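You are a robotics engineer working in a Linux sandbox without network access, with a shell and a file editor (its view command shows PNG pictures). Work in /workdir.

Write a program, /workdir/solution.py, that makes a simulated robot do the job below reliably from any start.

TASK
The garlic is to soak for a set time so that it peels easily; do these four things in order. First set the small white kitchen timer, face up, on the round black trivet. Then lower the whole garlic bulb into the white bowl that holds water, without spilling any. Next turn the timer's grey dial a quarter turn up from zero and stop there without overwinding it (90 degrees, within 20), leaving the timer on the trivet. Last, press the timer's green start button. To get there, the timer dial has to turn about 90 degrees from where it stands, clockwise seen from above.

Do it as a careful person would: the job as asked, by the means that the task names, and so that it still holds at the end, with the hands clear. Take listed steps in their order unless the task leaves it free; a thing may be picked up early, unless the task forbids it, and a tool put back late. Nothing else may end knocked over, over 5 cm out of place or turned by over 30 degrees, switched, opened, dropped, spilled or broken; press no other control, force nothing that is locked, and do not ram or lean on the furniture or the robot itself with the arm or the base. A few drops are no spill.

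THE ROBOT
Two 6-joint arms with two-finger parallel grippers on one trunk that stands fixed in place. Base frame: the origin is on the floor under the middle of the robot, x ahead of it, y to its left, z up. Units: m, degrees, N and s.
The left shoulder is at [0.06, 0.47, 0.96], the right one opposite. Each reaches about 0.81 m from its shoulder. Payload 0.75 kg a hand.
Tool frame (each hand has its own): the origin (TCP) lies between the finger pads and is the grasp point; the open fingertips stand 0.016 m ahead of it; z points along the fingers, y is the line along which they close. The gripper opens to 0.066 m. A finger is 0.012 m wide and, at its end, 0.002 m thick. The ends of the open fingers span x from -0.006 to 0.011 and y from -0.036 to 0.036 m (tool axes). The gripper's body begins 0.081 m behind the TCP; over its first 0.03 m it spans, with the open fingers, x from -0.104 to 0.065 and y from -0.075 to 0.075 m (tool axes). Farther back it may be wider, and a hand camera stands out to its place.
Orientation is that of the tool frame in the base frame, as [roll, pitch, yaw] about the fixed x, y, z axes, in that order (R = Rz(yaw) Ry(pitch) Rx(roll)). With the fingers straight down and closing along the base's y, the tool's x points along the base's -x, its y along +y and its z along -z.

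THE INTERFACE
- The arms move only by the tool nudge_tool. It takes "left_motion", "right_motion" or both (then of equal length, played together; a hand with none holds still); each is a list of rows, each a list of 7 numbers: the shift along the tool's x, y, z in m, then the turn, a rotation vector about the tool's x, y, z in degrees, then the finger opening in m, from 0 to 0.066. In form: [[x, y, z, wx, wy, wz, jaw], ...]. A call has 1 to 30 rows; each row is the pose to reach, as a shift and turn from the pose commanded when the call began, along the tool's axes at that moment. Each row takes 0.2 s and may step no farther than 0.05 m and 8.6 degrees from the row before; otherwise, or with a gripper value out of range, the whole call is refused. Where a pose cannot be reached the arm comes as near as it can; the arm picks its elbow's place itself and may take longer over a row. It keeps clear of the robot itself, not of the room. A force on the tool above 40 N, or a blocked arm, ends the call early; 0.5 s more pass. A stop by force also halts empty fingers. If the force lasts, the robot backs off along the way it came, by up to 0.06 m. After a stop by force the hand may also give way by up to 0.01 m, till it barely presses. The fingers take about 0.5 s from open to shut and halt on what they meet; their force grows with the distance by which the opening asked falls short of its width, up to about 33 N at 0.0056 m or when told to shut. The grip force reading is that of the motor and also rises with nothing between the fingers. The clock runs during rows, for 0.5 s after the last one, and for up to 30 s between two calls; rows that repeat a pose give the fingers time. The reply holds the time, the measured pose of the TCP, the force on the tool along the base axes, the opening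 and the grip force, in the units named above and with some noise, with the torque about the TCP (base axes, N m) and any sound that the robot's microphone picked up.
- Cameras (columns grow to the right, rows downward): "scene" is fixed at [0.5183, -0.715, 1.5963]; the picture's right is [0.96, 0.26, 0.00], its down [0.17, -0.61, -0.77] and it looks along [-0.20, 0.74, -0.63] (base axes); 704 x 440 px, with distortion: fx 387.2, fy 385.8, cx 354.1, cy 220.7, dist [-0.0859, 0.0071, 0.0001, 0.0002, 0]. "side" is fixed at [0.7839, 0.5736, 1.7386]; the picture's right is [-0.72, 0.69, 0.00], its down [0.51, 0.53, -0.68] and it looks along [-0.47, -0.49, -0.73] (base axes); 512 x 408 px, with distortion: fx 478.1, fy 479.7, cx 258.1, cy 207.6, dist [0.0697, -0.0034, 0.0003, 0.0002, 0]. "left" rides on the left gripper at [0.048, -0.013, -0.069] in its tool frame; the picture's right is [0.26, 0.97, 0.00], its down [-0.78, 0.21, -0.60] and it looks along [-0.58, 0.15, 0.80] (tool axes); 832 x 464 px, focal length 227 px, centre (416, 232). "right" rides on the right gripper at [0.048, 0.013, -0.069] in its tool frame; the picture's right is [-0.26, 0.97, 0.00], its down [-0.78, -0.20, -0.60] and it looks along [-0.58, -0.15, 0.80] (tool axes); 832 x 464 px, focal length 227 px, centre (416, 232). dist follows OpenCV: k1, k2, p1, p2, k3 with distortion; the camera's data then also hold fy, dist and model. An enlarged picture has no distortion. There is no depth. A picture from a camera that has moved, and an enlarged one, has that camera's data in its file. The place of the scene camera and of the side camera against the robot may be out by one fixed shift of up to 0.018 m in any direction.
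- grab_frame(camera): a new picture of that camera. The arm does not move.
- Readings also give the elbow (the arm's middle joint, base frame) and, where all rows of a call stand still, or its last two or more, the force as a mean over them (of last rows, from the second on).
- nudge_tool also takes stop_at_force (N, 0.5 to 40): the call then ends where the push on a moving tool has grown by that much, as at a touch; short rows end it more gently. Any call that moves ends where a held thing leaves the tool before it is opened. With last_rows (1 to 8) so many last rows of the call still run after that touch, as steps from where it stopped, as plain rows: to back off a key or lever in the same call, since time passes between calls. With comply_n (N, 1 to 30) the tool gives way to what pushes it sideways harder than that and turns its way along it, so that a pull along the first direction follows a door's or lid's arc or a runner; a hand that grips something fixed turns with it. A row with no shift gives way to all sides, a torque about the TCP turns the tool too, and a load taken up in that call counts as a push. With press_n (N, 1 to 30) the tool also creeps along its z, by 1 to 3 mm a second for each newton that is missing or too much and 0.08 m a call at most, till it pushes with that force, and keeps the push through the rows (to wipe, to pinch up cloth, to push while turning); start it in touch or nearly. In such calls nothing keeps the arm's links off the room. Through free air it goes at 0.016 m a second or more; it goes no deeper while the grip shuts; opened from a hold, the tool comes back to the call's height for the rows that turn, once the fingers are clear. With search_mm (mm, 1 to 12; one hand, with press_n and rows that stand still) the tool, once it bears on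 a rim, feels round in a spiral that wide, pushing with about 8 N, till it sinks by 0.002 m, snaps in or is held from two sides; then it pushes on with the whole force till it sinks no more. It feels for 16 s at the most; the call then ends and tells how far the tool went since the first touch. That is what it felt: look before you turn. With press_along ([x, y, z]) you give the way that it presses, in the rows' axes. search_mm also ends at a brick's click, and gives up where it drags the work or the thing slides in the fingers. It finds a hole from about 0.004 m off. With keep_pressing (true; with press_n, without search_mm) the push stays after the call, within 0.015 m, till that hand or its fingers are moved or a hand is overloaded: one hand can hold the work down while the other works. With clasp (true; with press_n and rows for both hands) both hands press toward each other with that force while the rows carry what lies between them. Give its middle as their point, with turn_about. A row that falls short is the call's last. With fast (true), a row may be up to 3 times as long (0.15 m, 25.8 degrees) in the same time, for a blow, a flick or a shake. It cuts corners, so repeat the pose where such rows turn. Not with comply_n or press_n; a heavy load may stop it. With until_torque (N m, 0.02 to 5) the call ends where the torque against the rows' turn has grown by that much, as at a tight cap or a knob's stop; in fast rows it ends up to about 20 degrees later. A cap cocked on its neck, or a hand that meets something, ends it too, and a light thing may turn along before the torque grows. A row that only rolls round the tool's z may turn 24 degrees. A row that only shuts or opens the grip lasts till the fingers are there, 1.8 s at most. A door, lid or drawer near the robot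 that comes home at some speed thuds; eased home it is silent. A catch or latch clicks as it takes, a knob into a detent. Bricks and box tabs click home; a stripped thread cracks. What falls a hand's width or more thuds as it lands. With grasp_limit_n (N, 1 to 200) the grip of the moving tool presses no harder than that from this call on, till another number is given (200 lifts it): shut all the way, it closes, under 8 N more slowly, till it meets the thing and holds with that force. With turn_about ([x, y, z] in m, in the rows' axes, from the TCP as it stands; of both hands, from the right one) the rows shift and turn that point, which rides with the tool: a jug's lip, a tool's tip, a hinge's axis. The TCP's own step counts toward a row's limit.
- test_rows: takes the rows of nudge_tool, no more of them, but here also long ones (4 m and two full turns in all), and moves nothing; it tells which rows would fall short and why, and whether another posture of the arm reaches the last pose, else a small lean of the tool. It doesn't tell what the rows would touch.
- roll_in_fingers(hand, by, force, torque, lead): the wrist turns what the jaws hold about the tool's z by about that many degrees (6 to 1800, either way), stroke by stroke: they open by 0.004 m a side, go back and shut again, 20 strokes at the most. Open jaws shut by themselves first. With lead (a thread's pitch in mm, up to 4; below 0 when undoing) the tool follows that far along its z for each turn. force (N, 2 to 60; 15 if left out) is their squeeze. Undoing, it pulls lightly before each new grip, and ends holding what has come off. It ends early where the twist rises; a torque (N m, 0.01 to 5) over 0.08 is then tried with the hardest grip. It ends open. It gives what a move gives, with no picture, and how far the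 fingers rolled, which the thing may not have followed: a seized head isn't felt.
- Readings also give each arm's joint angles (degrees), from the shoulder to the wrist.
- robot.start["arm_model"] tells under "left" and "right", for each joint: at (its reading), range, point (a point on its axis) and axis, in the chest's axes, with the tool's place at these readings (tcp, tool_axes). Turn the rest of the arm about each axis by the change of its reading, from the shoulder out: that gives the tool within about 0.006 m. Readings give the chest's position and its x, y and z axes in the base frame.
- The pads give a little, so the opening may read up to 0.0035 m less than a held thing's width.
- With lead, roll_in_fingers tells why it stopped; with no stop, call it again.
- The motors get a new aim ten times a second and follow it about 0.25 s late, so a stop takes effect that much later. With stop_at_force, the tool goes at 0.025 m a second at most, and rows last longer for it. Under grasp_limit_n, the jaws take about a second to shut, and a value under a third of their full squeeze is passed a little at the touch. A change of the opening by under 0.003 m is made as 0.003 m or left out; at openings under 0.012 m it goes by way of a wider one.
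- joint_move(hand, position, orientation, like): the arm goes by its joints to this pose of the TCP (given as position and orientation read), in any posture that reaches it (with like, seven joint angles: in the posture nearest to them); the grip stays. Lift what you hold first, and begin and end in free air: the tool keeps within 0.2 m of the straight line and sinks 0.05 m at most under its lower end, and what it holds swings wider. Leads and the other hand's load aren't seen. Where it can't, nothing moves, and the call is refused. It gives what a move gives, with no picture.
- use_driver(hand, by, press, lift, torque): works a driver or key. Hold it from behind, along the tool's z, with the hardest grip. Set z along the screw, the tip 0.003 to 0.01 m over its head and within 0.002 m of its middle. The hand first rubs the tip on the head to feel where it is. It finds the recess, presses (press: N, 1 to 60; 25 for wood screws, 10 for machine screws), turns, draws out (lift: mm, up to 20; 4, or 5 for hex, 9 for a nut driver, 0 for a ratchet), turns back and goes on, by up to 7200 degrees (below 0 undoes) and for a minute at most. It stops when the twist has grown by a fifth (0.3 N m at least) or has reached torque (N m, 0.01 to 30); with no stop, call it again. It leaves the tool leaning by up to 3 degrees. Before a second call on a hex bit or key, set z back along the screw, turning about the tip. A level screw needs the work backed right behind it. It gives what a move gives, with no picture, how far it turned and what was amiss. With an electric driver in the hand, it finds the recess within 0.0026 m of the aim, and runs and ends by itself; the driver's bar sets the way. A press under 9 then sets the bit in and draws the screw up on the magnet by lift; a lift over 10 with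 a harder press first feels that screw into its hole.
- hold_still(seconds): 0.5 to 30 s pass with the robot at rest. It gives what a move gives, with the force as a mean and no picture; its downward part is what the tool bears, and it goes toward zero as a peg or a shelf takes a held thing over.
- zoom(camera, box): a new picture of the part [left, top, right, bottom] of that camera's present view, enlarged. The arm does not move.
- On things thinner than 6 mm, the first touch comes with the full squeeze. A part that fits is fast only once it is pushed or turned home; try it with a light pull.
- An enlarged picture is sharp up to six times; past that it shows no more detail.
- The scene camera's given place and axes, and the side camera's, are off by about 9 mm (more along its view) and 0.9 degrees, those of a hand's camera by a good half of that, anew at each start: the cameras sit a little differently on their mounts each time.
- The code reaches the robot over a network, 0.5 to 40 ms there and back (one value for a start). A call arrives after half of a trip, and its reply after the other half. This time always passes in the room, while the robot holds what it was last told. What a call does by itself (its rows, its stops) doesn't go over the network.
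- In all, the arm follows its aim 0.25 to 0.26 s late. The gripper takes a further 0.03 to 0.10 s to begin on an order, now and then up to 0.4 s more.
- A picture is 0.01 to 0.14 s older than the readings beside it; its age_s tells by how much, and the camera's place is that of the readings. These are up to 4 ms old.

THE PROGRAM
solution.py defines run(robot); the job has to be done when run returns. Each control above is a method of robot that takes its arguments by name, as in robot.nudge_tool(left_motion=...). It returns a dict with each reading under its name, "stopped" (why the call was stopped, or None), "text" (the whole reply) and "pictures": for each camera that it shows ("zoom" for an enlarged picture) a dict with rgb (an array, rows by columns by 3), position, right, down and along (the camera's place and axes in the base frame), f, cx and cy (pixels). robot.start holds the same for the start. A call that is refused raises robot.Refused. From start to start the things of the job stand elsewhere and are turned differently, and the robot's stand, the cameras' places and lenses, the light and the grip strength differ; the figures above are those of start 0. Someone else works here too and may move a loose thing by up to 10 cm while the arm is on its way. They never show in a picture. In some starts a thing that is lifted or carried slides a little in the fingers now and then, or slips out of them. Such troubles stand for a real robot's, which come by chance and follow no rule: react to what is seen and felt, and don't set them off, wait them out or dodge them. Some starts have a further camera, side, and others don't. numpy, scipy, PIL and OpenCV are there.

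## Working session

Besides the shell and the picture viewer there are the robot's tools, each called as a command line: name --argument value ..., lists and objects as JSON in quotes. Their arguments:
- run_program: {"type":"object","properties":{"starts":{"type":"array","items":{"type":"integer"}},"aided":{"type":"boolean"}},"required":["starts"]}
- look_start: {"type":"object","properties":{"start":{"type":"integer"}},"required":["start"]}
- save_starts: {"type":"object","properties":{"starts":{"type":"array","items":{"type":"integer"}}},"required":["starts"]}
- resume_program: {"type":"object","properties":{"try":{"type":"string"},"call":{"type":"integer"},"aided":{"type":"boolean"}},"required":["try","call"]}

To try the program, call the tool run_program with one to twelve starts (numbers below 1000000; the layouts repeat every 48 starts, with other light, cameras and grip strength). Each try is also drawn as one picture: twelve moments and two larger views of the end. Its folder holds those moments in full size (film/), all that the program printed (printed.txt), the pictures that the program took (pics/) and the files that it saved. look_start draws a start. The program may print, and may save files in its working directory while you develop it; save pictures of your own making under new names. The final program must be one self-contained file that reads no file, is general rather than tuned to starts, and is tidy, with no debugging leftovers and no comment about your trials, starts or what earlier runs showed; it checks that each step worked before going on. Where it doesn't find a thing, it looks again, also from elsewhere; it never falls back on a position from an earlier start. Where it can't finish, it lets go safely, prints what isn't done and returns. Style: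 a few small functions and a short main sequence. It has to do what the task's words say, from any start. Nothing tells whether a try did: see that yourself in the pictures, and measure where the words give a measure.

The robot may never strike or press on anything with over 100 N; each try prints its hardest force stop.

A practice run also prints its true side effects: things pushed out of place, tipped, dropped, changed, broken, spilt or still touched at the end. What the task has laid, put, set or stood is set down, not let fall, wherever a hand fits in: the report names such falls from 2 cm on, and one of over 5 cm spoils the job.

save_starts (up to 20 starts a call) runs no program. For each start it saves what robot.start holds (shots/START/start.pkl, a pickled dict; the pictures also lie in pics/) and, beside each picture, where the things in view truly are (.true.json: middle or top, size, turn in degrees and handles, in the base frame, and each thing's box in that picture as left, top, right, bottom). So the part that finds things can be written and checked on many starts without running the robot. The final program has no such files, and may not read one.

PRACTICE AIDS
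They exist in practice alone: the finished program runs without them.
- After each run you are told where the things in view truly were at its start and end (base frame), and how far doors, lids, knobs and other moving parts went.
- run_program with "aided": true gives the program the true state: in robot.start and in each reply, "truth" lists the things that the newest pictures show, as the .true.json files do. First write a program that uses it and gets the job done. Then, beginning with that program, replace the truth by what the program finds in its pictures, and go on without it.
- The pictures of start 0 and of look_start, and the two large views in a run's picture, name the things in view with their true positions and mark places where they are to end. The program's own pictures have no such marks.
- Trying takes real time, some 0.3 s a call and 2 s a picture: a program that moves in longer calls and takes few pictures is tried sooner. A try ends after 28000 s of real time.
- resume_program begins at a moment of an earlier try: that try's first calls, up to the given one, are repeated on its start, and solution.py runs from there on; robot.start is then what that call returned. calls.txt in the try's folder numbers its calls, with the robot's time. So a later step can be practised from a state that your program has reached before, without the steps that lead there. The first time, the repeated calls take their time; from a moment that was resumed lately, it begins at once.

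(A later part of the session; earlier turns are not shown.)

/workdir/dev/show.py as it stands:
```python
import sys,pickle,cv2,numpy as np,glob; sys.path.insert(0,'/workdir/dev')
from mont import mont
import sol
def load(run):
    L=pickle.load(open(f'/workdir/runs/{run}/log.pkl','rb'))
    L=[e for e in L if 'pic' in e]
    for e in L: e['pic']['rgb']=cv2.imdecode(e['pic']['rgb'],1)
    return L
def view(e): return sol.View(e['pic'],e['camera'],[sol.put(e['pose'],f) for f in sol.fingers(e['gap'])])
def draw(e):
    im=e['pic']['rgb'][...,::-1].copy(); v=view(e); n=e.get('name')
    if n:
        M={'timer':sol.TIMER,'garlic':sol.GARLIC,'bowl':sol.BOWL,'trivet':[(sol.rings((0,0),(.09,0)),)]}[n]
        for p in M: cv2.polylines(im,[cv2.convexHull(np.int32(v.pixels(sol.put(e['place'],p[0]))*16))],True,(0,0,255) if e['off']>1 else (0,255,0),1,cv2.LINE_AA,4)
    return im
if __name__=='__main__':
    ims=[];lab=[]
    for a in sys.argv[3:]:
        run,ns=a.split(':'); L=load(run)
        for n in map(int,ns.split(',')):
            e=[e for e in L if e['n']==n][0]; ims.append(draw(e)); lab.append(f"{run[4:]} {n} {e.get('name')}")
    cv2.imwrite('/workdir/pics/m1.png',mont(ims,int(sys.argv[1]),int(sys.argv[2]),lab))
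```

```bash
cd /workdir; cat src/b_arms.py
```

```text
# ---------------------------------------------------------------- moving

UPPER_ARM, ELBOW_OFFSET, FOREARM, HAND, LONGEST_SPAN = 0.3059, 11.31, 0.3, 0.2, 0.597
FRICTION = np.array([0.17, 0.95, 0.45, 0.15, 0.3, 0.2])  # how far each joint trails its command
STIFFNESS = np.radians([130, 160, 170, 40, 55, 10])  # N m per degree
DOWN = np.diag([-1.0, 1, -1])
OPEN = 0.066


def hand_pose(tips, heading, lean, roll=0):
    """The fingers point down, leaning towards the heading, and close across it."""
    return frame(tips, euler("ZYX", heading, -lean, roll) @ DOWN)


def backed(pose, distance):
    return pose @ frame((0, 0, -distance))


def raised(pose, height):
    return frame(height * UP) @ pose


def withdrawn(pose, distance):
    """The pose moved away from the work, halfway between straight up and back along the fingers."""
    return raised(backed(pose, distance / 2), distance / 2)


def gap_between(a, b):
    """The shift and the turn from one pose to another, along the first one's axes."""
    step = np.linalg.inv(a) @ b
    return step[:3, 3], Rotation.from_matrix(step[:3, :3]).as_rotvec(degrees=True)


class Arm:
    """An arm that makes up for the friction and sag of its joints and for the errors of its readings."""

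    def __init__(self, robot, side):
        self.robot, self.side, self.reply, self.jaw = robot, side, robot.start, OPEN
        self.shoulder = np.array([0.06, 0.47 if side == "left" else -0.47, 0.96])
        self.home = hand_pose(self.shoulder + (0.24, 0, 0.22), 0, 0)
        self.mount, self.wrist_error, self.plumb_lines = np.eye(4), np.zeros(3), []
        self.way, self.sag, self.friction = np.zeros(6), np.zeros(6), FRICTION
        self.command = self.tcp(self.led(self.joints(self.read)))

    @property
    def read(self):
        return frame(self.reply[f"{self.side}_position"], euler("xyz", *self.reply[f"{self.side}_orientation"])) @ TIP

    @property
    def pose(self):
        return self.skewed(self.read, self.wrist_error)

    @property
    def gap(self):
        return self.reply[f"{self.side}_finger_gap"]

    @property
    def holding(self):
        return self.jaw == 0 and self.gap > 0.002

    def wrist(self, pose):
        return put(pose, -TIP[:3, 3] - HAND * UP) - self.shoulder

    def tcp(self, joints):
        upper, fore = (euler("ZY", joints[0], joints[1] + bend) for bend in (ELBOW_OFFSET, joints[2]))
        turn = fore @ euler("ZYZ", *joints[3:])
        return frame(self.shoulder + (UPPER_ARM * upper + FOREARM * fore + HAND * turn)[:, 2], turn)

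    def joints(self, pose):
        wrist = self.wrist(pose)
        span = min(np.linalg.norm(wrist), LONGEST_SPAN + 0.004)
        slope = np.degrees(np.arctan2(np.hypot(*wrist[:2]), wrist[2]))
        upper, fore = (np.degrees(np.arccos((a * a + span * span - b * b) / (2 * a * span)))
                       for a, b in ((UPPER_ARM, FOREARM), (FOREARM, UPPER_ARM)))
        twist = Rotation.from_matrix(euler("ZY", bearing(wrist), slope + fore).T @ pose[:3, :3])
        return np.array([bearing(wrist), slope - upper - ELBOW_OFFSET, upper + fore + ELBOW_OFFSET,
                         *twist.as_euler("ZYZ", degrees=True)])

    def skewed(self, read, wrist_error):
        return frame(read[:3, 3], self.tcp(self.joints(read) + np.r_[0, 0, 0, wrist_error])[:3, :3])

    def as_read(self, pose):
        read = pose
        for _ in range(2):
            read = pose @ np.linalg.inv(self.skewed(read, self.wrist_error)) @ read
        return read

    def reaches(self, pose):
        """Whether the pose is within the joints' ranges, and the hand can swing there without straightening the wrist."""
        if not 0.25 < np.linalg.norm(self.wrist(pose)) < LONGEST_SPAN + 0.01:
            return False
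        read = self.as_read(pose)
        *_, bend, roll = abs(self.joints(read))
        *_, twist, least_bend, _ = abs(self.joints(hand_pose(read[:3, 3], self.outwards(read[:3, 3]), tilt(-read))))
        return np.linalg.norm(self.wrist(read)) < LONGEST_SPAN and bend < 120 and roll < 160 and least_bend > 10 > twist

    def outwards(self, point):
        return bearing(point - self.shoulder)

    def led(self, joints):
        """The command that takes the joints there, given the way each one is turning."""
        reach = np.hypot(*(self.tcp(joints) @ frame(-HAND * UP))[:2, 3] - self.shoulder[:2])
        load = np.array([0, reach - 0.33, 0, 0, 0, 0])
        return joints + self.sag - 4.2 * load + self.way * (self.friction + 1.6 * load)

    def pushing(self, joints, force):
        """How far beyond the joints the command has to lie for the hand to press straight down."""
        rise = np.array([(self.tcp(joints + step) - self.tcp(joints)) @ TIP for step in 0.01 * np.eye(6)])[:, 2, 3]
        return -force * rise / np.radians(0.01) / STIFFNESS

    def path(self, goal, pace):
        """Joint angles along a straight line, with the heading swinging through the outward direction."""
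        ends = []
        for pose in (self.pose, goal):
            heading, lean, roll = Rotation.from_matrix(pose[:3, :3] @ DOWN).as_euler("ZYX", degrees=True)
            outwards = self.outwards(pose[:3, 3])
            ends.append(np.array([*pose[:3, 3], outwards + wrap(heading - outwards), -lean, roll]))
        change = ends[1] - ends[0]
        count = int(max(np.linalg.norm(change[:3]), np.linalg.norm(change[3:]) / 200) / pace) + 1
        return [self.joints(self.as_read(hand_pose(spot[:3], *spot[3:]))) for spot in np.linspace(*ends, count + 1)[1:]]

    def send(self, commands, **options):
        """Plays commanded poses of the TCP as rows, split into as many steps and calls as the limits ask for."""
        rows = []
        for last, command in zip([self.command, *commands], commands):
            shift, turn = gap_between(last, command)
            count = int(max(np.linalg.norm(shift) / 0.045, np.linalg.norm(turn) / 7.5)) + 1
            rows += [last @ frame(share * shift, Rotation.from_rotvec(share * turn, degrees=True).as_matrix())
                     for share in np.arange(1, count + 1) / count]
        for batch in (rows[first:first + 30] for first in range(0, len(rows), 30)):
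            motion = [np.r_[(*gap_between(self.command, row), self.jaw)].tolist() for row in batch]
            self.reply = self.robot.nudge_tool(**{f"{self.side}_motion": motion}, **options)
            if self.reply["stopped"]:
                self.command = self.tcp(self.joints(self.read))
                raise Setback(self.reply["stopped"])
            if "out of reach" in self.reply["text"]:
                self.command = self.tcp(self.led(self.joints(self.read)))
                raise Setback(f"the {self.side} arm can't get there")
            self.command = batch[-1]

    def move(self, goal, pace=0.025, push=None):
        """One straight move of `pace` a row. With a push it bears on something; else its shortfall is learnt."""
        commands, anchor, held = [], self.joints(self.read), self.holding
        for joints in self.path(goal, pace):
            turning = abs(joints - anchor) > 0.06
            self.way = np.where(turning, np.sign(joints - anchor), self.way)
            anchor = np.where(turning, joints, anchor)
            commands.append(self.tcp(self.led(joints) + (self.pushing(joints, push) if push else 0)))
        self.send(commands + commands[-1:])
        if held and not self.holding:
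            raise Setback(f"the {self.side} hand has lost its hold")
        if push is None:
            miss = np.clip(joints - self.joints(self.read), -1.5, 1.5)
            self.sag = self.sag + 0.75 * miss
            self.friction = np.clip(self.friction + 0.25 * self.way * miss, 0, 2.5 * FRICTION)

    def settle(self, goal, pace=0.025, within=0.002):
        for _ in range(4):
            self.move(goal, pace)
            shift, turn = map(np.linalg.norm, gap_between(self.pose, goal))
            if shift < within and turn < 1:
                return
        if shift > within + 0.004:
            raise Setback(f"the {self.side} hand stays {shift:.3f} m short of its goal")

    def grip(self, jaw, **options):
        self.jaw = jaw
        self.send([self.command] * 3, **options)

    def grasp(self, width, tolerance, force):
        self.grip(0, grasp_limit_n=force)
        if abs(self.gap - width) > tolerance:
            raise Setback(f"the fingers have shut to {self.gap:.3f} m instead of {width} m")

    @contextmanager
    def lifting(self, height):
        """Lifts what the hand holds to this height of the tips, and puts it back if carrying it goes wrong."""
        pick = self.pose
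        try:
            self.move(raised(pick, height - pick[2, 3]), pace=0.012)
            yield
        except Setback:
            if self.holding:
                for pose in (self.pose, pick):
                    self.move(raised(pose, height - pose[2, 3]), pace=0.015)
                self.lower(pick)
            raise

    def lower(self, goal, push=2):
        self.move(raised(goal, 0.01), pace=0.007)
        self.move(goal, pace=0.004, push=push)

    def let_go(self):
        """Eases off, opens only as far as is needed, and draws back before it opens fully."""
        if self.holding:
            self.move(self.pose, push=0)
            self.grip(min(self.gap + 0.018, OPEN))
        if self.pose[2, 3] < BOWL_RIM + 0.03:
            self.move(withdrawn(self.pose, 0.075), pace=0.012)
        if self.jaw < OPEN:
            self.grip(OPEN)

    def park(self):
        if apart(self.pose, self.home) > 0.03 or self.pose[2, 3] < self.home[2, 3] - 0.03:
            self.move(self.home, pace=0.035)

    def view(self, box=None, hidden=()):
        """What the hand's camera sees now, or a part of that enlarged."""
        picture = photo(self.robot, self.side, box)
        camera = self.pose @ self.mount @ np.linalg.inv(self.read) @ camera_pose(picture)
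        self.last_view = View(picture, camera, [put(self.pose, finger) for finger in fingers(self.gap)] + list(hidden))
        return self.last_view

    def calibrate(self):
        """Finds how the camera sits on the hand, by holding the fingers up against the wall."""
        for heading, lean in ((0, 65), (-25, 65), (25, 65), (0, 80)):
            self.move(hand_pose(self.shoulder + (0.33, 0, 0.35), heading, lean), pace=0.035)
            seen = find_fingers(View(photo(self.robot, self.side)), self.read, self.gap)
            if seen is not None:
                self.mount = np.linalg.inv(seen) @ self.read
                break
        self.park()

    def level_by(self, thing):
        """Learns the wrist's errors from a thing that lies level, and gives the thing's corrected pose."""
        in_hand = np.linalg.inv(self.pose) @ thing
        if tilt(thing) < (4 if self.plumb_lines else 10):
            self.plumb_lines.append((self.read, in_hand[:3, 2]))

            def misfit(error):
                leans = [(self.skewed(read, error)[:3, :3] @ up)[:2] for read, up in self.plumb_lines[-6:]]
                return np.append(np.degrees(leans), error / 5)

            self.wrist_error = least_squares(misfit, self.wrist_error, loss="soft_l1").x
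        return self.pose @ in_hand
```

```bash
cd /workdir; cat src/c_job.py src/d_steps.py src/z_dev.py; cat dev/build.py dev/sum.py
```

```text
# ---------------------------------------------------------------- finding and approaching

# For each thing: its finder, the height of its frame, and the radius and top that the hands keep clear of.
THINGS = {"timer": (find_timer, COUNTER + TIMER_HEIGHT, 0.059, 0.017), "trivet": (find_trivet, TRIVET_TOP, 0.09, 0),
          "garlic": (find_garlic, GARLIC_MIDDLE, 0.028, 0.031), "bowl": (find_bowl, BOWL_RIM, 0.075, 0)}
BODY = np.vstack([grid(np.linspace(-0.108, 0.062, 7), np.linspace(-0.075, 0.075, 7), -0.097).reshape(-1, 3),
                  grid(np.array([-0.02, 0.02]), np.array([-0.06, 0.06]), -0.05).reshape(-1, 3), [(0.058, 0, -0.08)]])
LEANS, SWINGS = range(0, 61, 4), range(-90, 91, 15)
APPROACH = (0.06, 0.024)


def awkwardness(arm, poses):
    """How far these poses are from an upright hand that faces outwards on a bent arm."""
    leans = [tilt(-pose) for pose in poses]
    swings = [wrap(bearing(pose[:3, 1]) - 90 - arm.outwards(pose[:3, 3])) for pose in poses]
    span = max(np.linalg.norm(arm.wrist(pose)) for pose in poses)
    return np.mean(leans) + np.mean(np.square(swings)) / 400 + 1200 * max(span - 0.535, 0)


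class Kitchen:
    """The robot's two arms, and where it last saw each thing."""

    def __init__(self, robot):
        self.robot, self.places, self.wound, self.started = robot, {}, 0, False
        self.chosen, self.shunned = [], []
        self.arms = [Arm(robot, side) for side in ("left", "right")]
        self.cameras = [camera for camera in ("scene", "side") if camera in robot.start["pictures"]]
        for name in THINGS:
            for camera in self.cameras:
                if name not in self.places:
                    self.spot(View(robot.start["pictures"][camera]), name)

    def spot(self, view, name):
        """Looks for a thing from afar, where its height tells its distance better than its size does."""
        finder, height = THINGS[name][:2]
        pose = finder(view)
        if pose is not None:
            self.places[name] = level(view.at_height(view.pixels(pose[:3, 3]), height), bearing(pose[:3, 0]))
        return pose is not None

    def search(self, name):
        """Notes one likely place after another: the last known, those in the fixed cameras, those seen from above."""
        yield name in self.places
        for arm in self.arms:
            arm.park()
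        for camera in self.cameras:
            yield self.spot(View(photo(self.robot, camera)), name)
        for arm in self.arms:
            for heading in -np.sign(arm.shoulder[1]) * np.array([45, 20, -5]):
                self.take(arm).move(hand_pose(put(level(arm.shoulder, heading), np.array([0.37, 0, 0.26])), heading, 8))
                yield self.spot(arm.view(), name)

    def look(self, arm, name, view=None):
        """Looks for a thing near its last place with a hand's camera; gives how far off that place it is."""
        before = self.places[name]
        pose = THINGS[name][0](view or arm.view(), before)
        if pose is None:
            return np.inf
        self.places[name] = arm.level_by(pose) if name in ("timer", "bowl") else pose
        return apart(pose, before)

    def viewpoints(self, name):
        place = self.places[name][:3, 3]
        for arm, swing, lean in product(self.arms, (0, -20, 20), LEANS[4:]):
            yield arm, [backed(hand_pose(place, arm.outwards(place) + swing, lean), 0.07 + THINGS[name][2])]

    def locate(self, name):
        """Brings a hand's camera over a thing and finds it exactly; gives that arm."""
        for _ in filter(None, self.search(name)):
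            for _ in range(3):
                arm, (viewpoint,) = self.choose(self.viewpoints(name))
                self.take(arm).move(viewpoint)
                off = self.look(arm, name)
                if off < 0.025:
                    return arm
                if off == np.inf:
                    self.shunned += self.chosen
                    break
        self.places.pop(name, None)
        raise Setback(f"the {name} can't be found")

    def clear(self, pose, handled):
        body = put(pose, BODY)
        for name in self.places.keys() - {handled}:
            radius, top = THINGS[name][2:]
            offset = body - self.places[name][:3, 3]
            if ((np.linalg.norm(offset[:, :2], axis=1) < radius + 0.015) & (offset[:, 2] < top + 0.005)).any():
                return False
        return body[:, 2].min() > COUNTER + 0.015

    def choose(self, plans, handled=None):
        """The best feasible plan, each an arm, its poses and any added cost. What has gone wrong before is shunned."""
        def cost(plan):
            arm, poses, *added = plan
            alike = sum((poses[0][:3, :3] * turn).sum() > 2.97 for turn in self.shunned)
            return awkwardness(arm, poses) + sum(added) + 8 * alike

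        for arm, poses, *_ in sorted(plans, key=cost):
            if all(arm.reaches(pose) and self.clear(pose, handled) for pose in poses):
                self.chosen = [poses[0][:3, :3]]
                return arm, poses
        raise Setback("no hand can reach there")

    def take(self, arm):
        """Gets the other arm out of this one's way."""
        for other in self.arms:
            if other is not arm:
                other.park()
        return arm

    def approach(self, arm, name, goal, jaw):
        """Homes in on a pose that goes with a thing, looking at the thing on the way."""
        on_thing = np.linalg.inv(self.places[name]) @ goal
        for distance in APPROACH:
            self.take(arm).move(withdrawn(self.places[name] @ on_thing, distance))
            if self.look(arm, name) > distance / 3 + 0.005:
                raise Setback(f"the {name} is not where it was")
        arm.grip(jaw)
        arm.move(withdrawn(self.places[name] @ on_thing, 0.007), pace=0.008)
        arm.settle(self.places[name] @ on_thing, pace=0.004)


# ---------------------------------------------------------------- the four steps

RIDGE_WIDTHS = (0.0065, 0.03)  # taken by its sides, or by its ends
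QUARTER_TURN = 90
ATTEMPTS = 8


def ridge_grip(timer, angle, side, lean, along=0):
    """The pose that holds the ridge of a dial wound to this angle, from one of its four sides."""
    height = DISC_TOP + 0.002 + 0.005 * np.sin(np.radians(lean))
    return timer @ level(DIAL, -angle) @ hand_pose((0, 0 if side % 2 else along, height), 90 * (side + 1), lean)


def take_ridge(kitchen, arm, goal):
    ridge = (kitchen.places["timer"] @ level(DIAL, -kitchen.wound))[:3, 1]
    width = RIDGE_WIDTHS[round(abs(ridge @ goal[:3, 1]))]
    kitchen.approach(arm, "timer", goal, width + 0.016)
    arm.grasp(width, 0.004, force=200)


def winding_plans(arms, timer, angle, shares):
    """Ways to turn the dial by these shares of what it still lacks."""
    for arm, side, lean, share in product(arms, range(4), LEANS, shares):
        start, end = (ridge_grip(timer, a, side, lean) for a in (angle, angle + share * (QUARTER_TURN - angle)))
        yield arm, [start, end, withdrawn(start, APPROACH[0])], 30 * (side % 2) + 100 * (1 - share)


def seats(kitchen):
    """Poses for the timer, each with the cost of winding it there. On a far trivet it sits a little off the middle."""
    trivet = kitchen.places["trivet"][:3, 3]
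    for arm, heading in product(kitchen.arms, range(0, 360, 10)):
        inset = np.clip(np.linalg.norm(trivet - arm.shoulder) - 0.55, 0, 0.02)
        seat = level(put(level(trivet, arm.outwards(trivet)), np.array([-inset, 0, TIMER_HEIGHT])), heading)
        plans = winding_plans([arm], seat, kitchen.wound, [1])
        costs = [awkwardness(arm, poses) + cost for _, poses, cost in plans]
        yield seat, min(costs)


def carrying_plans(kitchen):
    timer = kitchen.places["timer"]
    for (seat, cost), arm, side, lean in product(seats(kitchen), kitchen.arms, range(4), LEANS):
        pick, place = (ridge_grip(pose, kitchen.wound, side, lean, along=0.008) for pose in (timer, seat))
        lifted = [raised(pose, place[2, 3] + 0.02 - pose[2, 3]) for pose in (pick, place)]
        yield arm, [pick, place, *lifted, withdrawn(pick, APPROACH[0])], cost + 30 * (side % 2)


def read_dial(kitchen):
    """How far the dial is wound, from an enlarged picture."""
    arm = kitchen.locate("timer")
    corners = arm.last_view.pixels(put(kitchen.places["timer"], 1.3 * CASE)).clip(0, arm.last_view.grey.shape[::-1])
    view = arm.view(box=np.r_[corners.min(axis=0), corners.max(axis=0)].astype(int).tolist())
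    angle = dial_angle(view, kitchen.places["timer"]) if kitchen.look(arm, "timer", view) < 0.01 else None
    if angle is None:
        raise Setback("the dial can't be read")
    return max(angle, 0)


def seated(kitchen):
    timer = kitchen.places["timer"]
    return apart(timer, kitchen.places["trivet"]) < 0.035 and tilt(timer) < 5


def timer_on_trivet(kitchen):
    kitchen.locate("trivet")
    kitchen.wound = read_dial(kitchen)
    return seated(kitchen)


def set_timer(kitchen):
    """Carries the timer by the ridge of its dial, as the case is wider than the fingers open."""
    arm, (pick, place, _, above, _) = kitchen.choose(carrying_plans(kitchen), "timer")
    in_hand = np.linalg.inv(pick) @ kitchen.places["timer"]
    take_ridge(kitchen, arm, pick)
    with arm.lifting(above[2, 3]):
        arm.move(above, pace=0.02)
    kitchen.places["timer"] = place @ in_hand
    arm.lower(raised(place, -0.001))
    arm.let_go()


def garlic_grip(middle, heading, lean):
    return backed(hand_pose(middle, heading, lean), -0.011)


def soaking_plans(kitchen):
    garlic, bowl = kitchen.places["garlic"][:3, 3], kitchen.places["bowl"][:3, 3]
    for arm, swing, lean, last_lean in product(kitchen.arms, SWINGS, LEANS, (18, 24, 30)):
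        pick = garlic_grip(garlic, arm.outwards(garlic) + swing, lean)
        offset = np.array([0.0006 * (last_lean - 8), 0, 0.018 + GARLIC_MIDDLE - COUNTER])
        above = garlic_grip(put(level(bowl, arm.outwards(bowl)), offset), arm.outwards(bowl), last_lean)
        lifted = raised(pick, above[2, 3] - pick[2, 3])
        yield arm, [pick, above, lifted, withdrawn(pick, APPROACH[0])], abs(lean - 18)


def garlic_in_bowl(kitchen):
    arm = kitchen.locate("bowl")
    return holds_garlic(arm.last_view, kitchen.places["bowl"])


def soak_garlic(kitchen):
    kitchen.locate("garlic")
    arm, (pick, above, *_) = kitchen.choose(soaking_plans(kitchen), "garlic")
    on_bowl = np.linalg.inv(kitchen.places["bowl"]) @ above
    kitchen.approach(arm, "garlic", pick, OPEN)
    arm.grasp(0.051, 0.012, force=18)
    with arm.lifting(above[2, 3]):
        arm.move(above, pace=0.018)
        bulb = put(backed(arm.pose, 0.011), 1.25 * GARLIC[0][0])
        if kitchen.look(arm, "bowl", arm.view(hidden=[bulb])) > 0.025:
            raise Setback("the bowl is not where it was")
        above = kitchen.places["bowl"] @ on_bowl
        arm.settle(raised(above, -0.012), pace=0.01, within=0.004)
        arm.lower(raised(above, -0.016 - BOWL_DEPTH), push=0)
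    del kitchen.places["garlic"]
    arm.let_go()


def dial_wound(kitchen):
    return timer_on_trivet(kitchen) and abs(kitchen.wound - QUARTER_TURN) < 9


def wind_dial(kitchen):
    """Turns the ridge while pressing down, so that the timer doesn't turn with it."""
    if not seated(kitchen):
        return set_timer(kitchen)
    plans = winding_plans(kitchen.arms, kitchen.places["timer"], kitchen.wound, (1, 0.75, 0.5, 0.25))
    arm, (start, end, _) = kitchen.choose(plans, "timer")
    take_ridge(kitchen, arm, start)
    end = arm.pose @ np.linalg.inv(start) @ end
    arm.move(raised(arm.pose, -0.001), pace=0.0004, push=PUSH)
    arm.move(end, pace=0.015, push=PUSH)
    arm.let_go()


PUSH = 9


def pressing_plans(kitchen):
    """Poses just over the button; a hand that leans back over the dial would touch its ridge."""
    button, dial = put(kitchen.places["timer"], np.array([BUTTON, DIAL]))
    for arm, swing, lean in product(kitchen.arms, SWINGS, LEANS):
        heading = arm.outwards(button) + swing
        pose = hand_pose(button + (0.005 + 0.004 * np.sin(np.radians(lean))) * UP, heading, lean)
        over_dial = lean > 8 and abs(wrap(heading - bearing(button - dial))) < 70
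        yield arm, [pose, withdrawn(pose, APPROACH[0])], 100 * over_dial


def started(kitchen):
    return kitchen.started


def press_start(kitchen):
    """Presses the button harder and harder until it clicks."""
    kitchen.locate("timer")
    arm, (above, _) = kitchen.choose(pressing_plans(kitchen))
    kitchen.approach(arm, "timer", above, 0)
    pressed = raised(arm.pose, -0.008)
    for push in (1, 3, 5, 8, 12, 16, 20, 25):
        try:
            arm.move(pressed, pace=0.004, push=push)
        finally:
            kitchen.started = "click" in arm.reply["text"]
        if kitchen.started:
            break
    arm.let_go()


STEPS = [("set the timer on the trivet", timer_on_trivet, set_timer),
         ("lower the garlic into the water", garlic_in_bowl, soak_garlic),
         ("wind the dial a quarter turn", dial_wound, wind_dial),
         ("press the start button", started, press_start)]


def complete(kitchen, is_done, action):
    """Repeats an action until it is seen to have worked."""
    kitchen.shunned = []
    for attempt in range(ATTEMPTS + 1):
        try:
            if is_done(kitchen):
                return True
            if attempt < ATTEMPTS:
                action(kitchen)
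        except (Setback, kitchen.robot.Refused) as setback:
            print(f"Setback: {setback}.")
            kitchen.shunned += kitchen.chosen
            for arm in kitchen.arms:
                with suppress(Setback):
                    arm.let_go()
    return False


def run(robot):
    kitchen = Kitchen(robot)
    for arm in kitchen.arms:
        arm.calibrate()
    for number, (_, is_done, action) in enumerate(STEPS):
        if not complete(kitchen, is_done, action):
            print("Not done:", "; ".join(name for name, *_ in STEPS[number:]))
            break
    for arm in kitchen.arms:
        arm.park()


# ================= dev tail
import pickle, traceback, warnings, re
np.set_printoptions(precision=1, suppress=True, linewidth=200)
DBG, LOG, TRUTH = [], [], {}
NAMES = {"timer": "kitchen timer", "trivet": "trivet", "garlic": "garlic bulb", "bowl": "cereal bowl"}
class Spy:
    def __init__(s, robot):
        s.robot, s.start, s.n = robot, robot.start, 0
        s.note(robot.start)
    def note(s, r):
        for t in r.get("truth") or []: TRUTH[t["name"]] = t
    def __getattr__(s, k):
        f = getattr(s.robot, k)
        if k == "Refused": return f
        def call(**kw):
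            r = f(**kw); s.n += 1; s.note(r); s.last = r
            extra = [l for l in r["text"].split("\n") if re.search("sound|hear|click|beep|thud|microph|stopp|short|reach", l)]
            if extra or r["stopped"]: print("   !!", s.n, (r["stopped"] or "")[:75], [l[:60] for l in extra if not l.startswith("stopped")])
            return r
        return call
_move, _look, _grip, _view, _dial, _run, _choose, _spot = Arm.move, Kitchen.look, Arm.grip, Arm.view, dial_angle, run, Kitchen.choose, Kitchen.spot
def desc(arm, p):
    h, l, r = Rotation.from_matrix(p[:3, :3] @ DOWN).as_euler("ZYX", degrees=True)
    return f"{(p[:3,3]*1000).round().astype(int)} sw{wrap(h-arm.outwards(p[:3,3])):.0f} ln{-l:.0f}"
def move(s, goal, *a, **k):
    try: _move(s, goal, *a, **k)
    finally:
        print(f"{s.robot.n:3d} {s.side[0]} move {desc(s, goal)} err {(s.pose-goal)[:3,3]*1000} {np.linalg.norm(gap_between(s.pose, goal)[1]):.1f} F {np.array(s.reply[s.side+'_contact_force']).round()} gap {s.gap*1000:.1f} s{np.linalg.norm(s.wrist(s.read)):.3f}", k.get("push", ""))
        LOG.append(dict(n=s.robot.n, side=s.side, cmd=s.joints(s.command @ TIP), way=s.way, q=s.joints(s.read), qd=s.joints(s.as_read(goal)), push=k.get("push", 0), r={a: b for a, b in s.reply.items() if a.startswith(s.side)}))
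def grip(s, jaw, **k):
    _grip(s, jaw, **k); print(f"{s.robot.n:3d} {s.side[0]} grip {jaw*1000:.0f} -> {s.gap*1000:.1f} {s.reply[s.side+'_finger_force']}N")
def terr(k, name):
    p, t = k.places[name], TRUTH.get(NAMES[name])
    out = f"{(p[:3,3]*1000).round().astype(int)} tilt {tilt(p):.1f}"
    if name == "timer": out += f" yaw {bearing(p[:3,0]):.0f}"
    if t: out += f" true-err {(p[:2,3]-t['centre'][:2])*1000}" + (f" {wrap(bearing(p[:3,0])-t['yaw']):.1f}" if name == "timer" else "")
    return out
def look(k, arm, name, *a, **kw):
    DBG.clear(); off = _look(k, arm, name, *a, **kw)
    print(f"{k.robot.n:3d} {arm.side[0]} look {name} off {off*1000:.1f} {terr(k, name)}", f"wr {arm.wrist_error}" if name in ("timer", "bowl") else "", np.round(np.float64(DBG), 2).tolist()[:3])
    LOG[-1].update(name=name, off=off, place=k.places[name]); return off
def spot(k, view, name):
    ok = _spot(k, view, name); print("spot", name, ok and terr(k, name)); return ok
def view(s, *a, **k):
    v = _view(s, *a, **k); pic = dict(list(s.robot.last["pictures"].values())[0])
    pic["rgb"] = cv2.imencode(".png", pic["rgb"])[1]
    LOG.append(dict(n=s.robot.n, side=s.side, pic=pic, camera=v.camera, pose=s.pose, gap=s.gap, truth=dict(TRUTH), places=dict(KITCHEN[0].places))); return v
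def dial_angle(v, t):
    a = _dial(v, t); print("    dial", a if a is None else round(a, 1), {k: x for k, x in TRUTH.get("timer dial", {}).items() if k in ("now", "yaw")}); return a
_holds = holds_garlic
def holds_garlic(v, b):
    DBG.clear(); r = _holds(v, b); print("    holds", r, np.round(DBG, 3).tolist()); return r
KITCHEN = []
_init = Kitchen.__init__
def init(k, robot): KITCHEN.append(k); _init(k, robot)
Arm.move, Kitchen.look, Arm.grip, Arm.view, Kitchen.spot, Kitchen.__init__ = move, look, grip, view, spot, init
import sys, io
def run(robot):
    out, sys.stdout = sys.stdout, open("trace.txt", "w")
    try: _run(Spy(robot))
    except Exception: print(traceback.format_exc())
    sys.stdout.close(); sys.stdout = out
    print("\n".join(l.rstrip()[:110] for l in open("trace.txt") if re.match("Setback|Not|Trace|\\w*Error", l))[:700])
    pickle.dump(LOG, open("log.pkl", "wb"))
import sys
parts=['a_seeing','b_arms','c_job','d_steps']
s=''.join(open(f'/workdir/src/{p}.py').read() for p in parts)
if 'dev' in sys.argv: s+=open('/workdir/src/z_dev.py').read()
open(sys.argv[1],'w').write(s)
import sys,re,glob,numpy as np
for pat in sys.argv[1:]:
  for f in sorted(glob.glob(f'/workdir/runs/{pat}*/trace.txt')):
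    T=open(f).read().split('\n'); out=[]; yaw=None; Fm=0; last=''
    for l in T:
        m=re.search(r'F \[(.*?)\]',l)
        if m: Fm=max(Fm,np.linalg.norm([float(x) for x in m[1].split()])); last=l
        m=re.search(r'look timer off (?!inf).* yaw (-?\d+) true-err \[(.*?)\]',l)
        if m: yaw=m[1]
        m=re.search(r"dial (\S+) .*'now': ([\d.-]+)",l)
        if m: out.append(f'D{m[1]}/{m[2]}@{yaw}')
        elif l.startswith('    dial'): out.append('D'+l.split()[1])
        m=re.search(r'holds (\w)\w+ \[(.*)\]',l)
        if m: out.append(f'H{float(m[2]):.2f}')
        m=re.search(r'^ *(\d+) \w look (\w+) off inf',l)
        if m: out.append(f'MISS{m[2][:3]}{m[1]}')
        m=re.search(r'grip 0 -> ([\d.]+)',l)
        if m: out.append(f"g{float(m[1]):.0f}({last.split()[1]}{re.search('sw(.*?) err',last)[1]})")
        if l.startswith('Setback'): out.append('['+l[9:][-70:].replace('; the commanded pose is now the measured one','')+']')
        if l.startswith(('Not','Trace')): out.append(l[:40])
        if 'click' in l: out.append('click'); ck=True
        if len(out) and out[-1]=='click' and ' move ' in l: out[-1]='click'+l.split()[-1]
    print(f.split('/')[-2],f'Fmax{Fm:.0f}',' '.join(out))
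```

```bash
cd /workdir; python3 dev/sum.py 015; cat dev/t15.py; ls dev runs | head -120
```

```text
015_start10 Fmax29 D0.7/0.0@-81 g6(r-20 ln52) D5.1/1.6@1 H0.05 g55(l-0 ln16) H-0.08 D4.6/1.6@0 g6(r42 ln56) D84.2/82.9@-5 g6(r-45 ln56) D84.5/83.1@39 g0(l0 ln56) click1
015_start15 Fmax31 D1.9/0.0@52 g6(l25 ln52) D-0.2/3.8@79 H0.04 g54(l-30 ln8) H-0.06 D0.1/3.8@81 g6(l37 ln40) D94.3/90.9@80 g0(l-0 ln24) click1
015_start17 Fmax27 D0.1/0.0@-97 g29(l-30 ln48) D1.7/0.0@-92 H0.05 g54(l0 ln16) H-0.06 D1.9/0.0@-90 g0(l39 ln-0) [the fingers have shut to 0.000 m instead of 0.0065 m.] D2.0/2.4@-89 g6(l44 ln-0) D89.0/87.8@-90 g0(l-0 ln0) click1
015_start3 Fmax27 D1.4/0.0@72 g6(r-41 ln40) D-5.0/0.1@178 H0.06 g54(l-0 ln16) H-0.07 D-4.7/0.1@178 g6(r38 ln52) D91.8/88.0@175 g0(r-0 ln28) click1
015_start33 Fmax26 D-6.6/0.0@176 g6(r64 ln52) [ held thing left the tool.] D-4.4/0.0@175 g6(r66 ln48) D3.0/0.5@90 H0.02 g55(l0 ln16) H-0.07 D2.9/0.5@90 g29(r46 ln56) D87.4/88.8@89 g0(l0 ln55) click1
015_start4 Fmax29 D0.5/0.0@-128 g6(r-55 ln12) D1.6/0.0@-31 H0.06 g54(l-0 ln52) H-0.08 D1.7/0.0@-31 g6(r26 ln12) D90.2/91.6@-28 g0(r15 ln16) click1
015_start5 Fmax30 D0.6/0.0@-116 g6(r-43 ln52) D-1.5/0.2@-20 H0.06 g55(l-0 ln52) H-0.09 D-2.0/0.2@-20 g6(r39 ln56) D67.8/67.3@-22 g6(r-30 ln56) D90.1/89.1@-22 g0(r30 ln52) click1
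015_start6 Fmax33 D-6.6/0.0@167 g6(r61 ln56) D2.1/0.0@80 H0.02 g55(l-0 ln24) H-0.10 D1.9/0.0@80 g29(r40 ln55) D86.1/87.0@78 g0(l-0 ln55) click1
import sys,time; sys.path.insert(0,'dev')
from show import *; from sol import *
sol.DBG=[]; np.set_printoptions(precision=0,suppress=True,linewidth=200)
D=[]
for run in sorted(glob.glob('runs/015*'))+['runs/012_start24','runs/012_start1']:
    run=run[5:]; out=[]
    for e in load(run):
        if e.get('name')=='trivet':
            sol.DBG.clear(); t=time.time(); P=find_trivet(view(e),e['places']['trivet']); c=np.r_[e['truth']['trivet']['centre'][:2],TRIVET_TOP]
            out.append(f"{e['side'][0]}{(e['place'][:3,3]-c)[:2]*1000}>{None if P is None else (P[:3,3]-c)*1000}{sol.DBG[0]:.2f}")
        if e.get('name')=='timer' and e['pic']['f']>300 and 'timer dial' in e['truth']: D.append(e)
    print(run[4:],*out[:5],round(time.time()-t,1))
np.set_printoptions(precision=1)
for h in(.0145,.015,.0155,.016,.0165,.017):
    sol.RIDGE_TOP=h; err=np.array([(dial_angle(view(e),find_timer(view(e),e['place'])) or 0)-e['truth']['timer dial']['now'] for e in D]); print(h,len(err),err.mean().round(1),err.std().round(1),abs(err).max().round(1))
dev:
bowlviews.pkl
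build.py
cams.pkl
data.py
fitfinger.py
fittimer.py
fric.py
kin.py
logs.py
mont.py
show.py
sol.py
sum.py
summ.py
t1.py
t10.py
t11.py
t12.py
t13.py
t14.py
t15.py
t2.py
t3.py
t4.py
t5.py
t6.py
t7.py
t8.py
t9.py
vis.py

runs:
003_start0
004_start0
005_start1
005_start2
005_start5
005_start9
006_start10
006_start17
006_start24
006_start29
006_start3
006_start33
006_start4
006_start6
007_start0
008_start0
009_start0
010_start0
010_start5
011_start10
011_start24
011_start5
012_start1
012_start10
012_start24
012_start5
013_start0
014_start0
015_start10
015_start15
015_start17
015_start3
015_start33
015_start4
015_start5
015_start6
```

```bash
cd /workdir; cat runs/015_start17/trace.txt | cut -c1-170
```

```text
spot timer [364 -88 942] tilt 0.0 yaw -94 true-err [-12.3  30. ] -0.8
spot trivet [388 164 938] tilt 0.0 true-err [-8.1 28. ]
spot garlic [458 340 940] tilt 0.0 true-err [-5.9 27.2]
spot bowl [402 563 988] tilt 0.0 true-err [ 1.6 26.7]
  1 l move [ 390  470 1310] sw0 ln65 err [ 4.   3.2 -6.5] 1.2 F [ 7. -2. 13.] gap 65.9 s0.464 
  3 l move [ 300  470 1180] sw0 ln-0 err [ 1.9  0.8 -1.6] 0.4 F [2. 1. 7.] gap 65.9 s0.499 
  4 r move [ 390 -470 1310] sw0 ln65 err [ 2.1  0.6 -4.3] 0.6 F [ 7.  2. 12.] gap 65.9 s0.464 
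  6 r move [ 300 -470 1180] sw0 ln-0 err [1.3 0.3 0.6] 0.4 F [2. 2. 4.] gap 65.9 s0.501 
  7 l move [ 356  194 1092] sw0 ln16 err [-2.1 -2.2  2. ] 0.9 F [-10.  10.  -8.] gap 65.9 s0.487 
  8 l look trivet off 24.1 [404 146 938] tilt 0.0 true-err [ 7.9 10. ]  [0.71]
  9 l move [ 300  470 1180] sw0 ln-0 err [ 0.4 -1.7 -1.7] 1.1 F [-10.  -2. -14.] gap 65.9 s0.499 
 10 r move [ 342 -116 1066] sw0 ln16 err [ 1.3 -0.9 -0.3] 0.8 F [-10. -12.  -7.] gap 65.9 s0.507 
 11 r look timer off 31.1 [ 374 -122  942] tilt 0.1 yaw -97 true-err [-2.4 -3.9] -4.0 wr [-2.6 -0.2 -0.6] []
 12 r move [ 350 -148 1066] sw0 ln16 err [-1.2  0.5  0.8] 0.7 F [10. 13.  7.] gap 65.9 s0.490 
 13 r look timer off 2.2 [ 376 -121  942] tilt 0.1 yaw -97 true-err [-0.3 -2.7] -3.9 wr [-2.5 -0.4 -0.8] []
 14 r look timer off 0.2 [ 376 -121  942] tilt 0.2 yaw -97 true-err [-0.2 -2.5] -3.8 wr [-2.5 -0.4 -0.9] []
    dial 0.1 {'now': 0.0}
 15 r move [ 300 -470 1180] sw0 ln-0 err [-0.   0.5  0.9] 0.9 F [ -9.   1. -12.] gap 65.9 s0.500 
 16 l move [ 362  -82 1002] sw-36 ln48 err [-3.3 -0.4  2.2] 1.0 F [-16.  18.  -5.] gap 65.9 s0.544 
 17 l look timer off 4.7 [ 372 -120  934] tilt 0.1 yaw -93 true-err [-4.  -2.3] 0.3 wr [-2.2 -1.7  0.2] []
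 18 l move [355 -97 964] sw-30 ln48 err [-0.2 -0.1  3. ] 0.5 F [ 5. -4.  6.] gap 65.9 s0.539 
 19 l look timer off 1.2 [ 371 -121  935] tilt 0.1 yaw -93 true-err [-5.1 -2.8] 0.1 wr [-2.2 -1.6  0.2] []
 20 l grip 46 -> 46.1 0.1N
 21 l move [ 354 -103  951] sw-30 ln48 err [-1.   0.  -1.4] 0.3 F [-12.  17.  -2.] gap 46.1 s0.539 
 22 l move [ 354 -106  945] sw-30 ln48 err [ 0.1 -0.3 -0.5] 0.3 F [-12.  18.  -0.] gap 46.1 s0.540 
 23 l grip 0 -> 29.1 33.7N
 24 l move [ 355 -107  990] sw-30 ln48 err [0.2 1.7 0.4] 0.0 F [ -2.   1. -10.] gap 29.1 s0.552 
 25 l move [386 160 990] sw-47 ln48 err [ 0.  -2.4  1.4] 0.5 F [15. -8. -1.] gap 29.1 s0.411 
 26 l move [386 160 979] sw-47 ln48 err [ 1.1 -0.3 -1.5] 0.2 F [ 2. -2.  6.] gap 29.1 s0.405 
 27 l move [386 160 969] sw-47 ln48 err [-0.   1.6 -4.2] 0.7 F [ 2. -1.  5.] gap 29.1 s0.401 2
 28 l move [386 162 965] sw-46 ln47 err [-0.1  0.1 -0.3] 0.1 F [ 2. -1.  5.] gap 29.1 s0.401 0
 29 l grip 47 -> 47.4 0.0N
 30 l move [ 386  189 1028] sw-49 ln48 err [-1.4 -0.1  1.6] 0.4 F [ -1.  -0. -10.] gap 47.4 s0.419 
 31 l grip 66 -> 65.9 0.0N
 32 l move [ 372  176 1092] sw0 ln16 err [1.2 1.1 0.2] 0.4 F [-11.  12. -12.] gap 65.9 s0.510 
 33 l look trivet off 10.0 [404 136 938] tilt 0.0 true-err [7.9 0. ]  [0.49]
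 34 l move [ 378  170 1084] sw0 ln16 err [-0.5 -1.3  0.5] 0.4 F [-11.  11.  -8.] gap 65.9 s0.511 
 35 l look timer off 12.7 [413 151 960] tilt 0.1 yaw -92 true-err [3.3 0.7] -0.7 wr [-2.9 -0.6  1.7] []
 36 l look timer off 0.3 [413 151 960] tilt 0.1 yaw -92 true-err [3.4 0.6] -0.8 wr [-3.  -0.4  1.8] []
    dial 1.7 {'now': 0.0}
 37 l move [ 363  552 1127] sw0 ln16 err [ 0.8  1.4 -5.2] 0.8 F [-10.  -4. -12.] gap 65.9 s0.455 
 38 l look bowl off 22.7 [397 541 988] tilt 0.5 true-err [-3.   4.5] wr [-2.9 -0.4  1.8] [[0.88, 1.0]]
    holds False [0.04800000041723251]
 39 l move [ 432  349 1034] sw0 ln16 err [ 0.6 -2.   4. ] 0.7 F [-12.   6.  -6.] gap 65.9 s0.441 
 40 l look garlic off 23.3 [462 317 941] tilt 0.0 true-err [-2.   4.2]  [[1.0, 1.0]]
 41 l move [457 319 989] sw0 ln16 err [ 1.1 -0.4  2.7] 0.7 F [-8.  4. -1.] gap 65.9 s0.440 
 42 l look garlic off 2.0 [463 315 939] tilt 0.0 true-err [-1.   2.5]  [[1.0, 0.98]]
 43 l move [463 316 952] sw0 ln16 err [-0.4 -0.9  0.3] 0.2 F [ 4. -0.  7.] gap 65.9 s0.427 
 44 l look garlic off 1.0 [463 315 938] tilt 0.0 true-err [-1.4  1.5]  [[1.0, 0.93]]
 45 l grip 66 -> 65.9 0.0N
 46 l move [465 314 934] sw0 ln16 err [ 0.2 -0.4 -0.7] 0.3 F [ 3. -0.  6.] gap 65.9 s0.421 
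 47 l move [465 313 927] sw0 ln16 err [-0.1  0.2  0. ] 0.3 F [ 4. -1.  7.] gap 65.9 s0.418 
 48 l grip 0 -> 53.8 16.3N
 49 l move [ 465  314 1016] sw0 ln16 err [-1.7  1.7 -1. ] 0.5 F [-3.  0. -9.] gap 53.8 s0.461 
 50 l move [ 406  542 1016] sw0 ln18 err [ 1.2 -1.5 -4.4] 0.6 F [13.  1.  6.] gap 53.8 s0.392 
 51 l look bowl off 1.8 [398 539 988] tilt 0.1 true-err [-1.7  3.2] wr [-2.9 -0.3  1.9] [[0.35, 1.0]]
 52 l move [ 408  541 1004] sw0 ln18 err [-0.4  0.8  0.5] 0.3 F [14.  4.  4.] gap 53.8 s0.385 
 53 l move [408 541 953] sw0 ln18 err [ 1.  -0.7 -0.2] 0.3 F [2. 1. 7.] gap 54.1 s0.355 
 54 l move [408 541 943] sw0 ln18 err [-0.5 -0.9  0.1] 0.3 F [3. 0. 6.] gap 54.1 s0.349 0
 55 l move [407 540 943] sw0 ln18 err [-0.2  0.  -0.3] 0.0 F [3. 0. 8.] gap 54.1 s0.348 0
 56 l grip 66 -> 65.9 0.0N
 57 l move [ 396  537 1015] sw0 ln18 err [-1.4  0.  -0.1] 0.2 F [  1.  -2. -11.] gap 65.9 s0.383 
 58 l move [ 359  531 1127] sw0 ln16 err [ 0.3  2.2 -0.1] 0.7 F [ 0. -0. -9.] gap 65.9 s0.451 
 59 l look bowl off 1.4 [398 541 989] tilt 0.2 true-err [-2.5  4.7] wr [-2.8 -0.3  1.7] [[1.0, 1.0]]
    holds True [-0.05900000035762787]
 60 l move [ 372  167 1092] sw0 ln16 err [-2.4  0.4  5.7] 0.8 F [-10.  12. -12.] gap 65.9 s0.511 
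 61 l look trivet off 4.5 [400 138 938] tilt 0.0 true-err [3.9 2. ]  [0.49]
 62 l move [ 387  174 1084] sw0 ln16 err [ 0.1 -1.1 -1. ] 0.4 F [ 1. -3.  8.] gap 65.9 s0.508 
 63 l look timer off 0.8 [414 152 960] tilt 0.1 yaw -90 true-err [3.6 2.1] 1.2 wr [-2.2 -0.2 -0.2] []
 64 l look timer off 0.2 [414 152 960] tilt 0.2 yaw -90 true-err [3.8 2.1] 1.4 wr [-2.2 -0.2 -0.4] []
    dial 1.9 {'now': 0.0}
 65 l move [ 396  166 1026] sw41 ln0 err [-0.  -1.1  1.7] 0.1 F [-16.  13.  -9.] gap 65.9 s0.538 
 66 l look timer off 0.3 [412 150 960] tilt 0.5 yaw -92 true-err [2.1 0.3] -1.4 wr [-3.1 -0.2  2.5] []
 67 l move [395 165 990] sw38 ln0 err [ 1.6  1.4 -0.4] 0.4 F [ 5. -4.  7.] gap 65.9 s0.519 
 68 l look timer off 8.5 [404 153 960] tilt 0.1 yaw -92 true-err [ 9.9 -1.4] -2.1 wr [-3.2 -0.3  2.6] []
 69 l grip 22 -> 22.4 0.1N
 70 l move [386 167 973] sw39 ln-0 err [-0.  -0.1  1.8] 0.3 F [ 16. -15.   4.] gap 22.4 s0.505 
 71 l move [386 167 966] sw39 ln-0 err [-1.  -1.8 -1.3] 0.5 F [-3.  2.  3.] gap 22.4 s0.501 
 72 l move [386 167 966] sw39 ln-0 err [-0.2  1.4 -0.4] 0.4 F [ 12. -12.  -0.] gap 22.4 s0.501 
 73 l grip 0 -> 0.0 23.7N
Setback: the fingers have shut to 0.000 m instead of 0.0065 m.
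 74 l move [ 386  169 1042] sw39 ln-0 err [0.7 0.2 0.9] 0.4 F [-15.  14. -11.] gap 0.0 s0.538 
 75 l grip 66 -> 65.9 0.1N
 76 l move [ 368  169 1092] sw0 ln16 err [-0.1  0.1 -0.8] 0.4 F [ 11. -14.  10.] gap 65.9 s0.507 
 77 l look trivet off 2.0 [398 138 938] tilt 0.0 true-err [1.9 2. ]  [0.53]
 78 l move [ 378  177 1084] sw0 ln16 err [0.1 0.  0.1] 0.4 F [ 12. -14.   9.] gap 65.9 s0.502 
 79 l look timer off 24.8 [380 158 960] tilt 0.2 yaw -89 true-err [2.7 1.7] -1.3 wr [-3.2 -0.3  2.3] []
 80 l look timer off 0.1 [380 157 960] tilt 0.2 yaw -89 true-err [2.7 1.5] -1.0 wr [-3.2 -0.3  1.9] []
    dial 2.0 {'now': 2.4}
 81 l move [ 361  171 1026] sw44 ln0 err [ 0.5 -1.   1.9] 0.4 F [-5.  5. -1.] gap 65.9 s0.513 
 82 l look timer off 0.7 [380 157 960] tilt 0.1 yaw -89 true-err [2.8 0.7] -0.9 wr [-3.3 -0.3  1.9] []
 83 l move [361 170 990] sw44 ln0 err [0.2 0.2 0.1] 0.2 F [ 4. -3.  7.] gap 65.9 s0.495 
 84 l look timer off 0.1 [380 157 960] tilt 0.1 yaw -88 true-err [3.  0.8] -0.4 wr [-3.3 -0.3  1.5] []
 85 l grip 22 -> 23.0 0.0N
 86 l move [362 170 973] sw44 ln-0 err [-0.2 -0.4  0. ] 0.4 F [ 2. -3.  7.] gap 23.0 s0.487 
 87 l move [362 170 966] sw44 ln-0 err [-0.1  0.5 -1. ] 0.2 F [ 3. -4.  8.] gap 23.0 s0.482 
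 88 l grip 0 -> 6.1 33.6N
 89 l move [362 171 964] sw44 ln-0 err [-0.  -0.2  1. ] 0.2 F [ 7. -8. 25.] gap 6.1 s0.482 9
 91 l move [362 171 965] sw-44 ln0 err [0.3 1.1 0.3] 0.6 F [10. -8. 11.] gap 6.1 s0.481 9
 92 l move [362 172 965] sw-44 ln0 err [-0.2  0.   0. ] 0.0 F [ 8. -8. -1.] gap 6.1 s0.481 0
 93 l grip 24 -> 24.0 0.2N
 94 l move [ 362  173 1041] sw-44 ln0 err [-1.1  0.5 -1.3] 0.3 F [-12.  12.  -9.] gap 24.0 s0.518 
 95 l grip 66 -> 65.9 0.2N
 96 l move [ 366  169 1092] sw0 ln16 err [0.2 0.6 0.1] 0.3 F [ 12. -12.   8.] gap 65.9 s0.506 
 97 l look trivet off 2.0 [398 136 938] tilt 0.0 true-err [1.9 0. ]  [0.5]
 98 l move [ 355  182 1084] sw0 ln16 err [ 0.3  0.  -0.4] 0.2 F [ 12. -11.   9.] gap 65.9 s0.488 
 99 l look timer off 1.9 [379 158 960] tilt 0.2 yaw -90 true-err [2.9 1.4] -1.2 wr [-3.2 -0.3  1.5] []
100 l look timer off 0.2 [379 158 960] tilt 0.1 yaw -90 true-err [3.1 1.4] -1.2 wr [-3.1 -0.3  1.5] []
    dial 89.0 {'now': 87.8}
101 l move [ 354  183 1084] sw0 ln16 err [ 0.6 -1.1  0.4] 0.1 F [ 11. -11.   8.] gap 65.9 s0.487 
102 l look timer off 0.3 [379 158 960] tilt 0.1 yaw -90 true-err [2.9 1.2] -1.3 wr [-3.1 -0.3  1.7] []
103 l move [ 359  137 1030] sw0 ln-0 err [0.4 0.3 0.1] 0.2 F [-12.  16. -10.] gap 65.9 s0.534 
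104 l look timer off 0.4 [379 158 960] tilt 0.1 yaw -90 true-err [3.2 0.7] -1.5 wr [-3.1 -0.4  1.9] []
105 l move [359 137 994] sw-0 ln0 err [-0.4  0.1 -0.8] 0.4 F [ 3. -2.  6.] gap 65.9 s0.517 
106 l look timer off 0.3 [379 158 960] tilt 0.1 yaw -90 true-err [3.4 1. ] -1.1 wr [-3.  -0.4  1.5] []
107 l grip 0 -> 0.0 23.6N
108 l move [359 137 977] sw0 ln0 err [-1.2 -0.3  1.6] 0.5 F [ 12. -15.   3.] gap 0.0 s0.508 
109 l move [359 137 970] sw0 ln0 err [ 0.3 -0.3  1.1] 0.3 F [ 3. -4.  7.] gap 0.0 s0.506 
   !! 110  ['heard: click']
110 l move [360 137 963] sw0 ln0 err [-0.1  0.6  0.6] 0.1 F [ 2. -1. 10.] gap 0.0 s0.502 1
111 l move [ 359  138 1038] sw0 ln0 err [0.3 0.8 0.6] 0.1 F [-14.  15. -10.] gap 0.0 s0.538 
112 l grip 66 -> 65.9 0.0N
113 l move [ 300  470 1180] sw0 ln-0 err [ 1.2  2.7 -3.1] 0.8 F [ -1.  -1. -12.] gap 65.9 s0.499 
```

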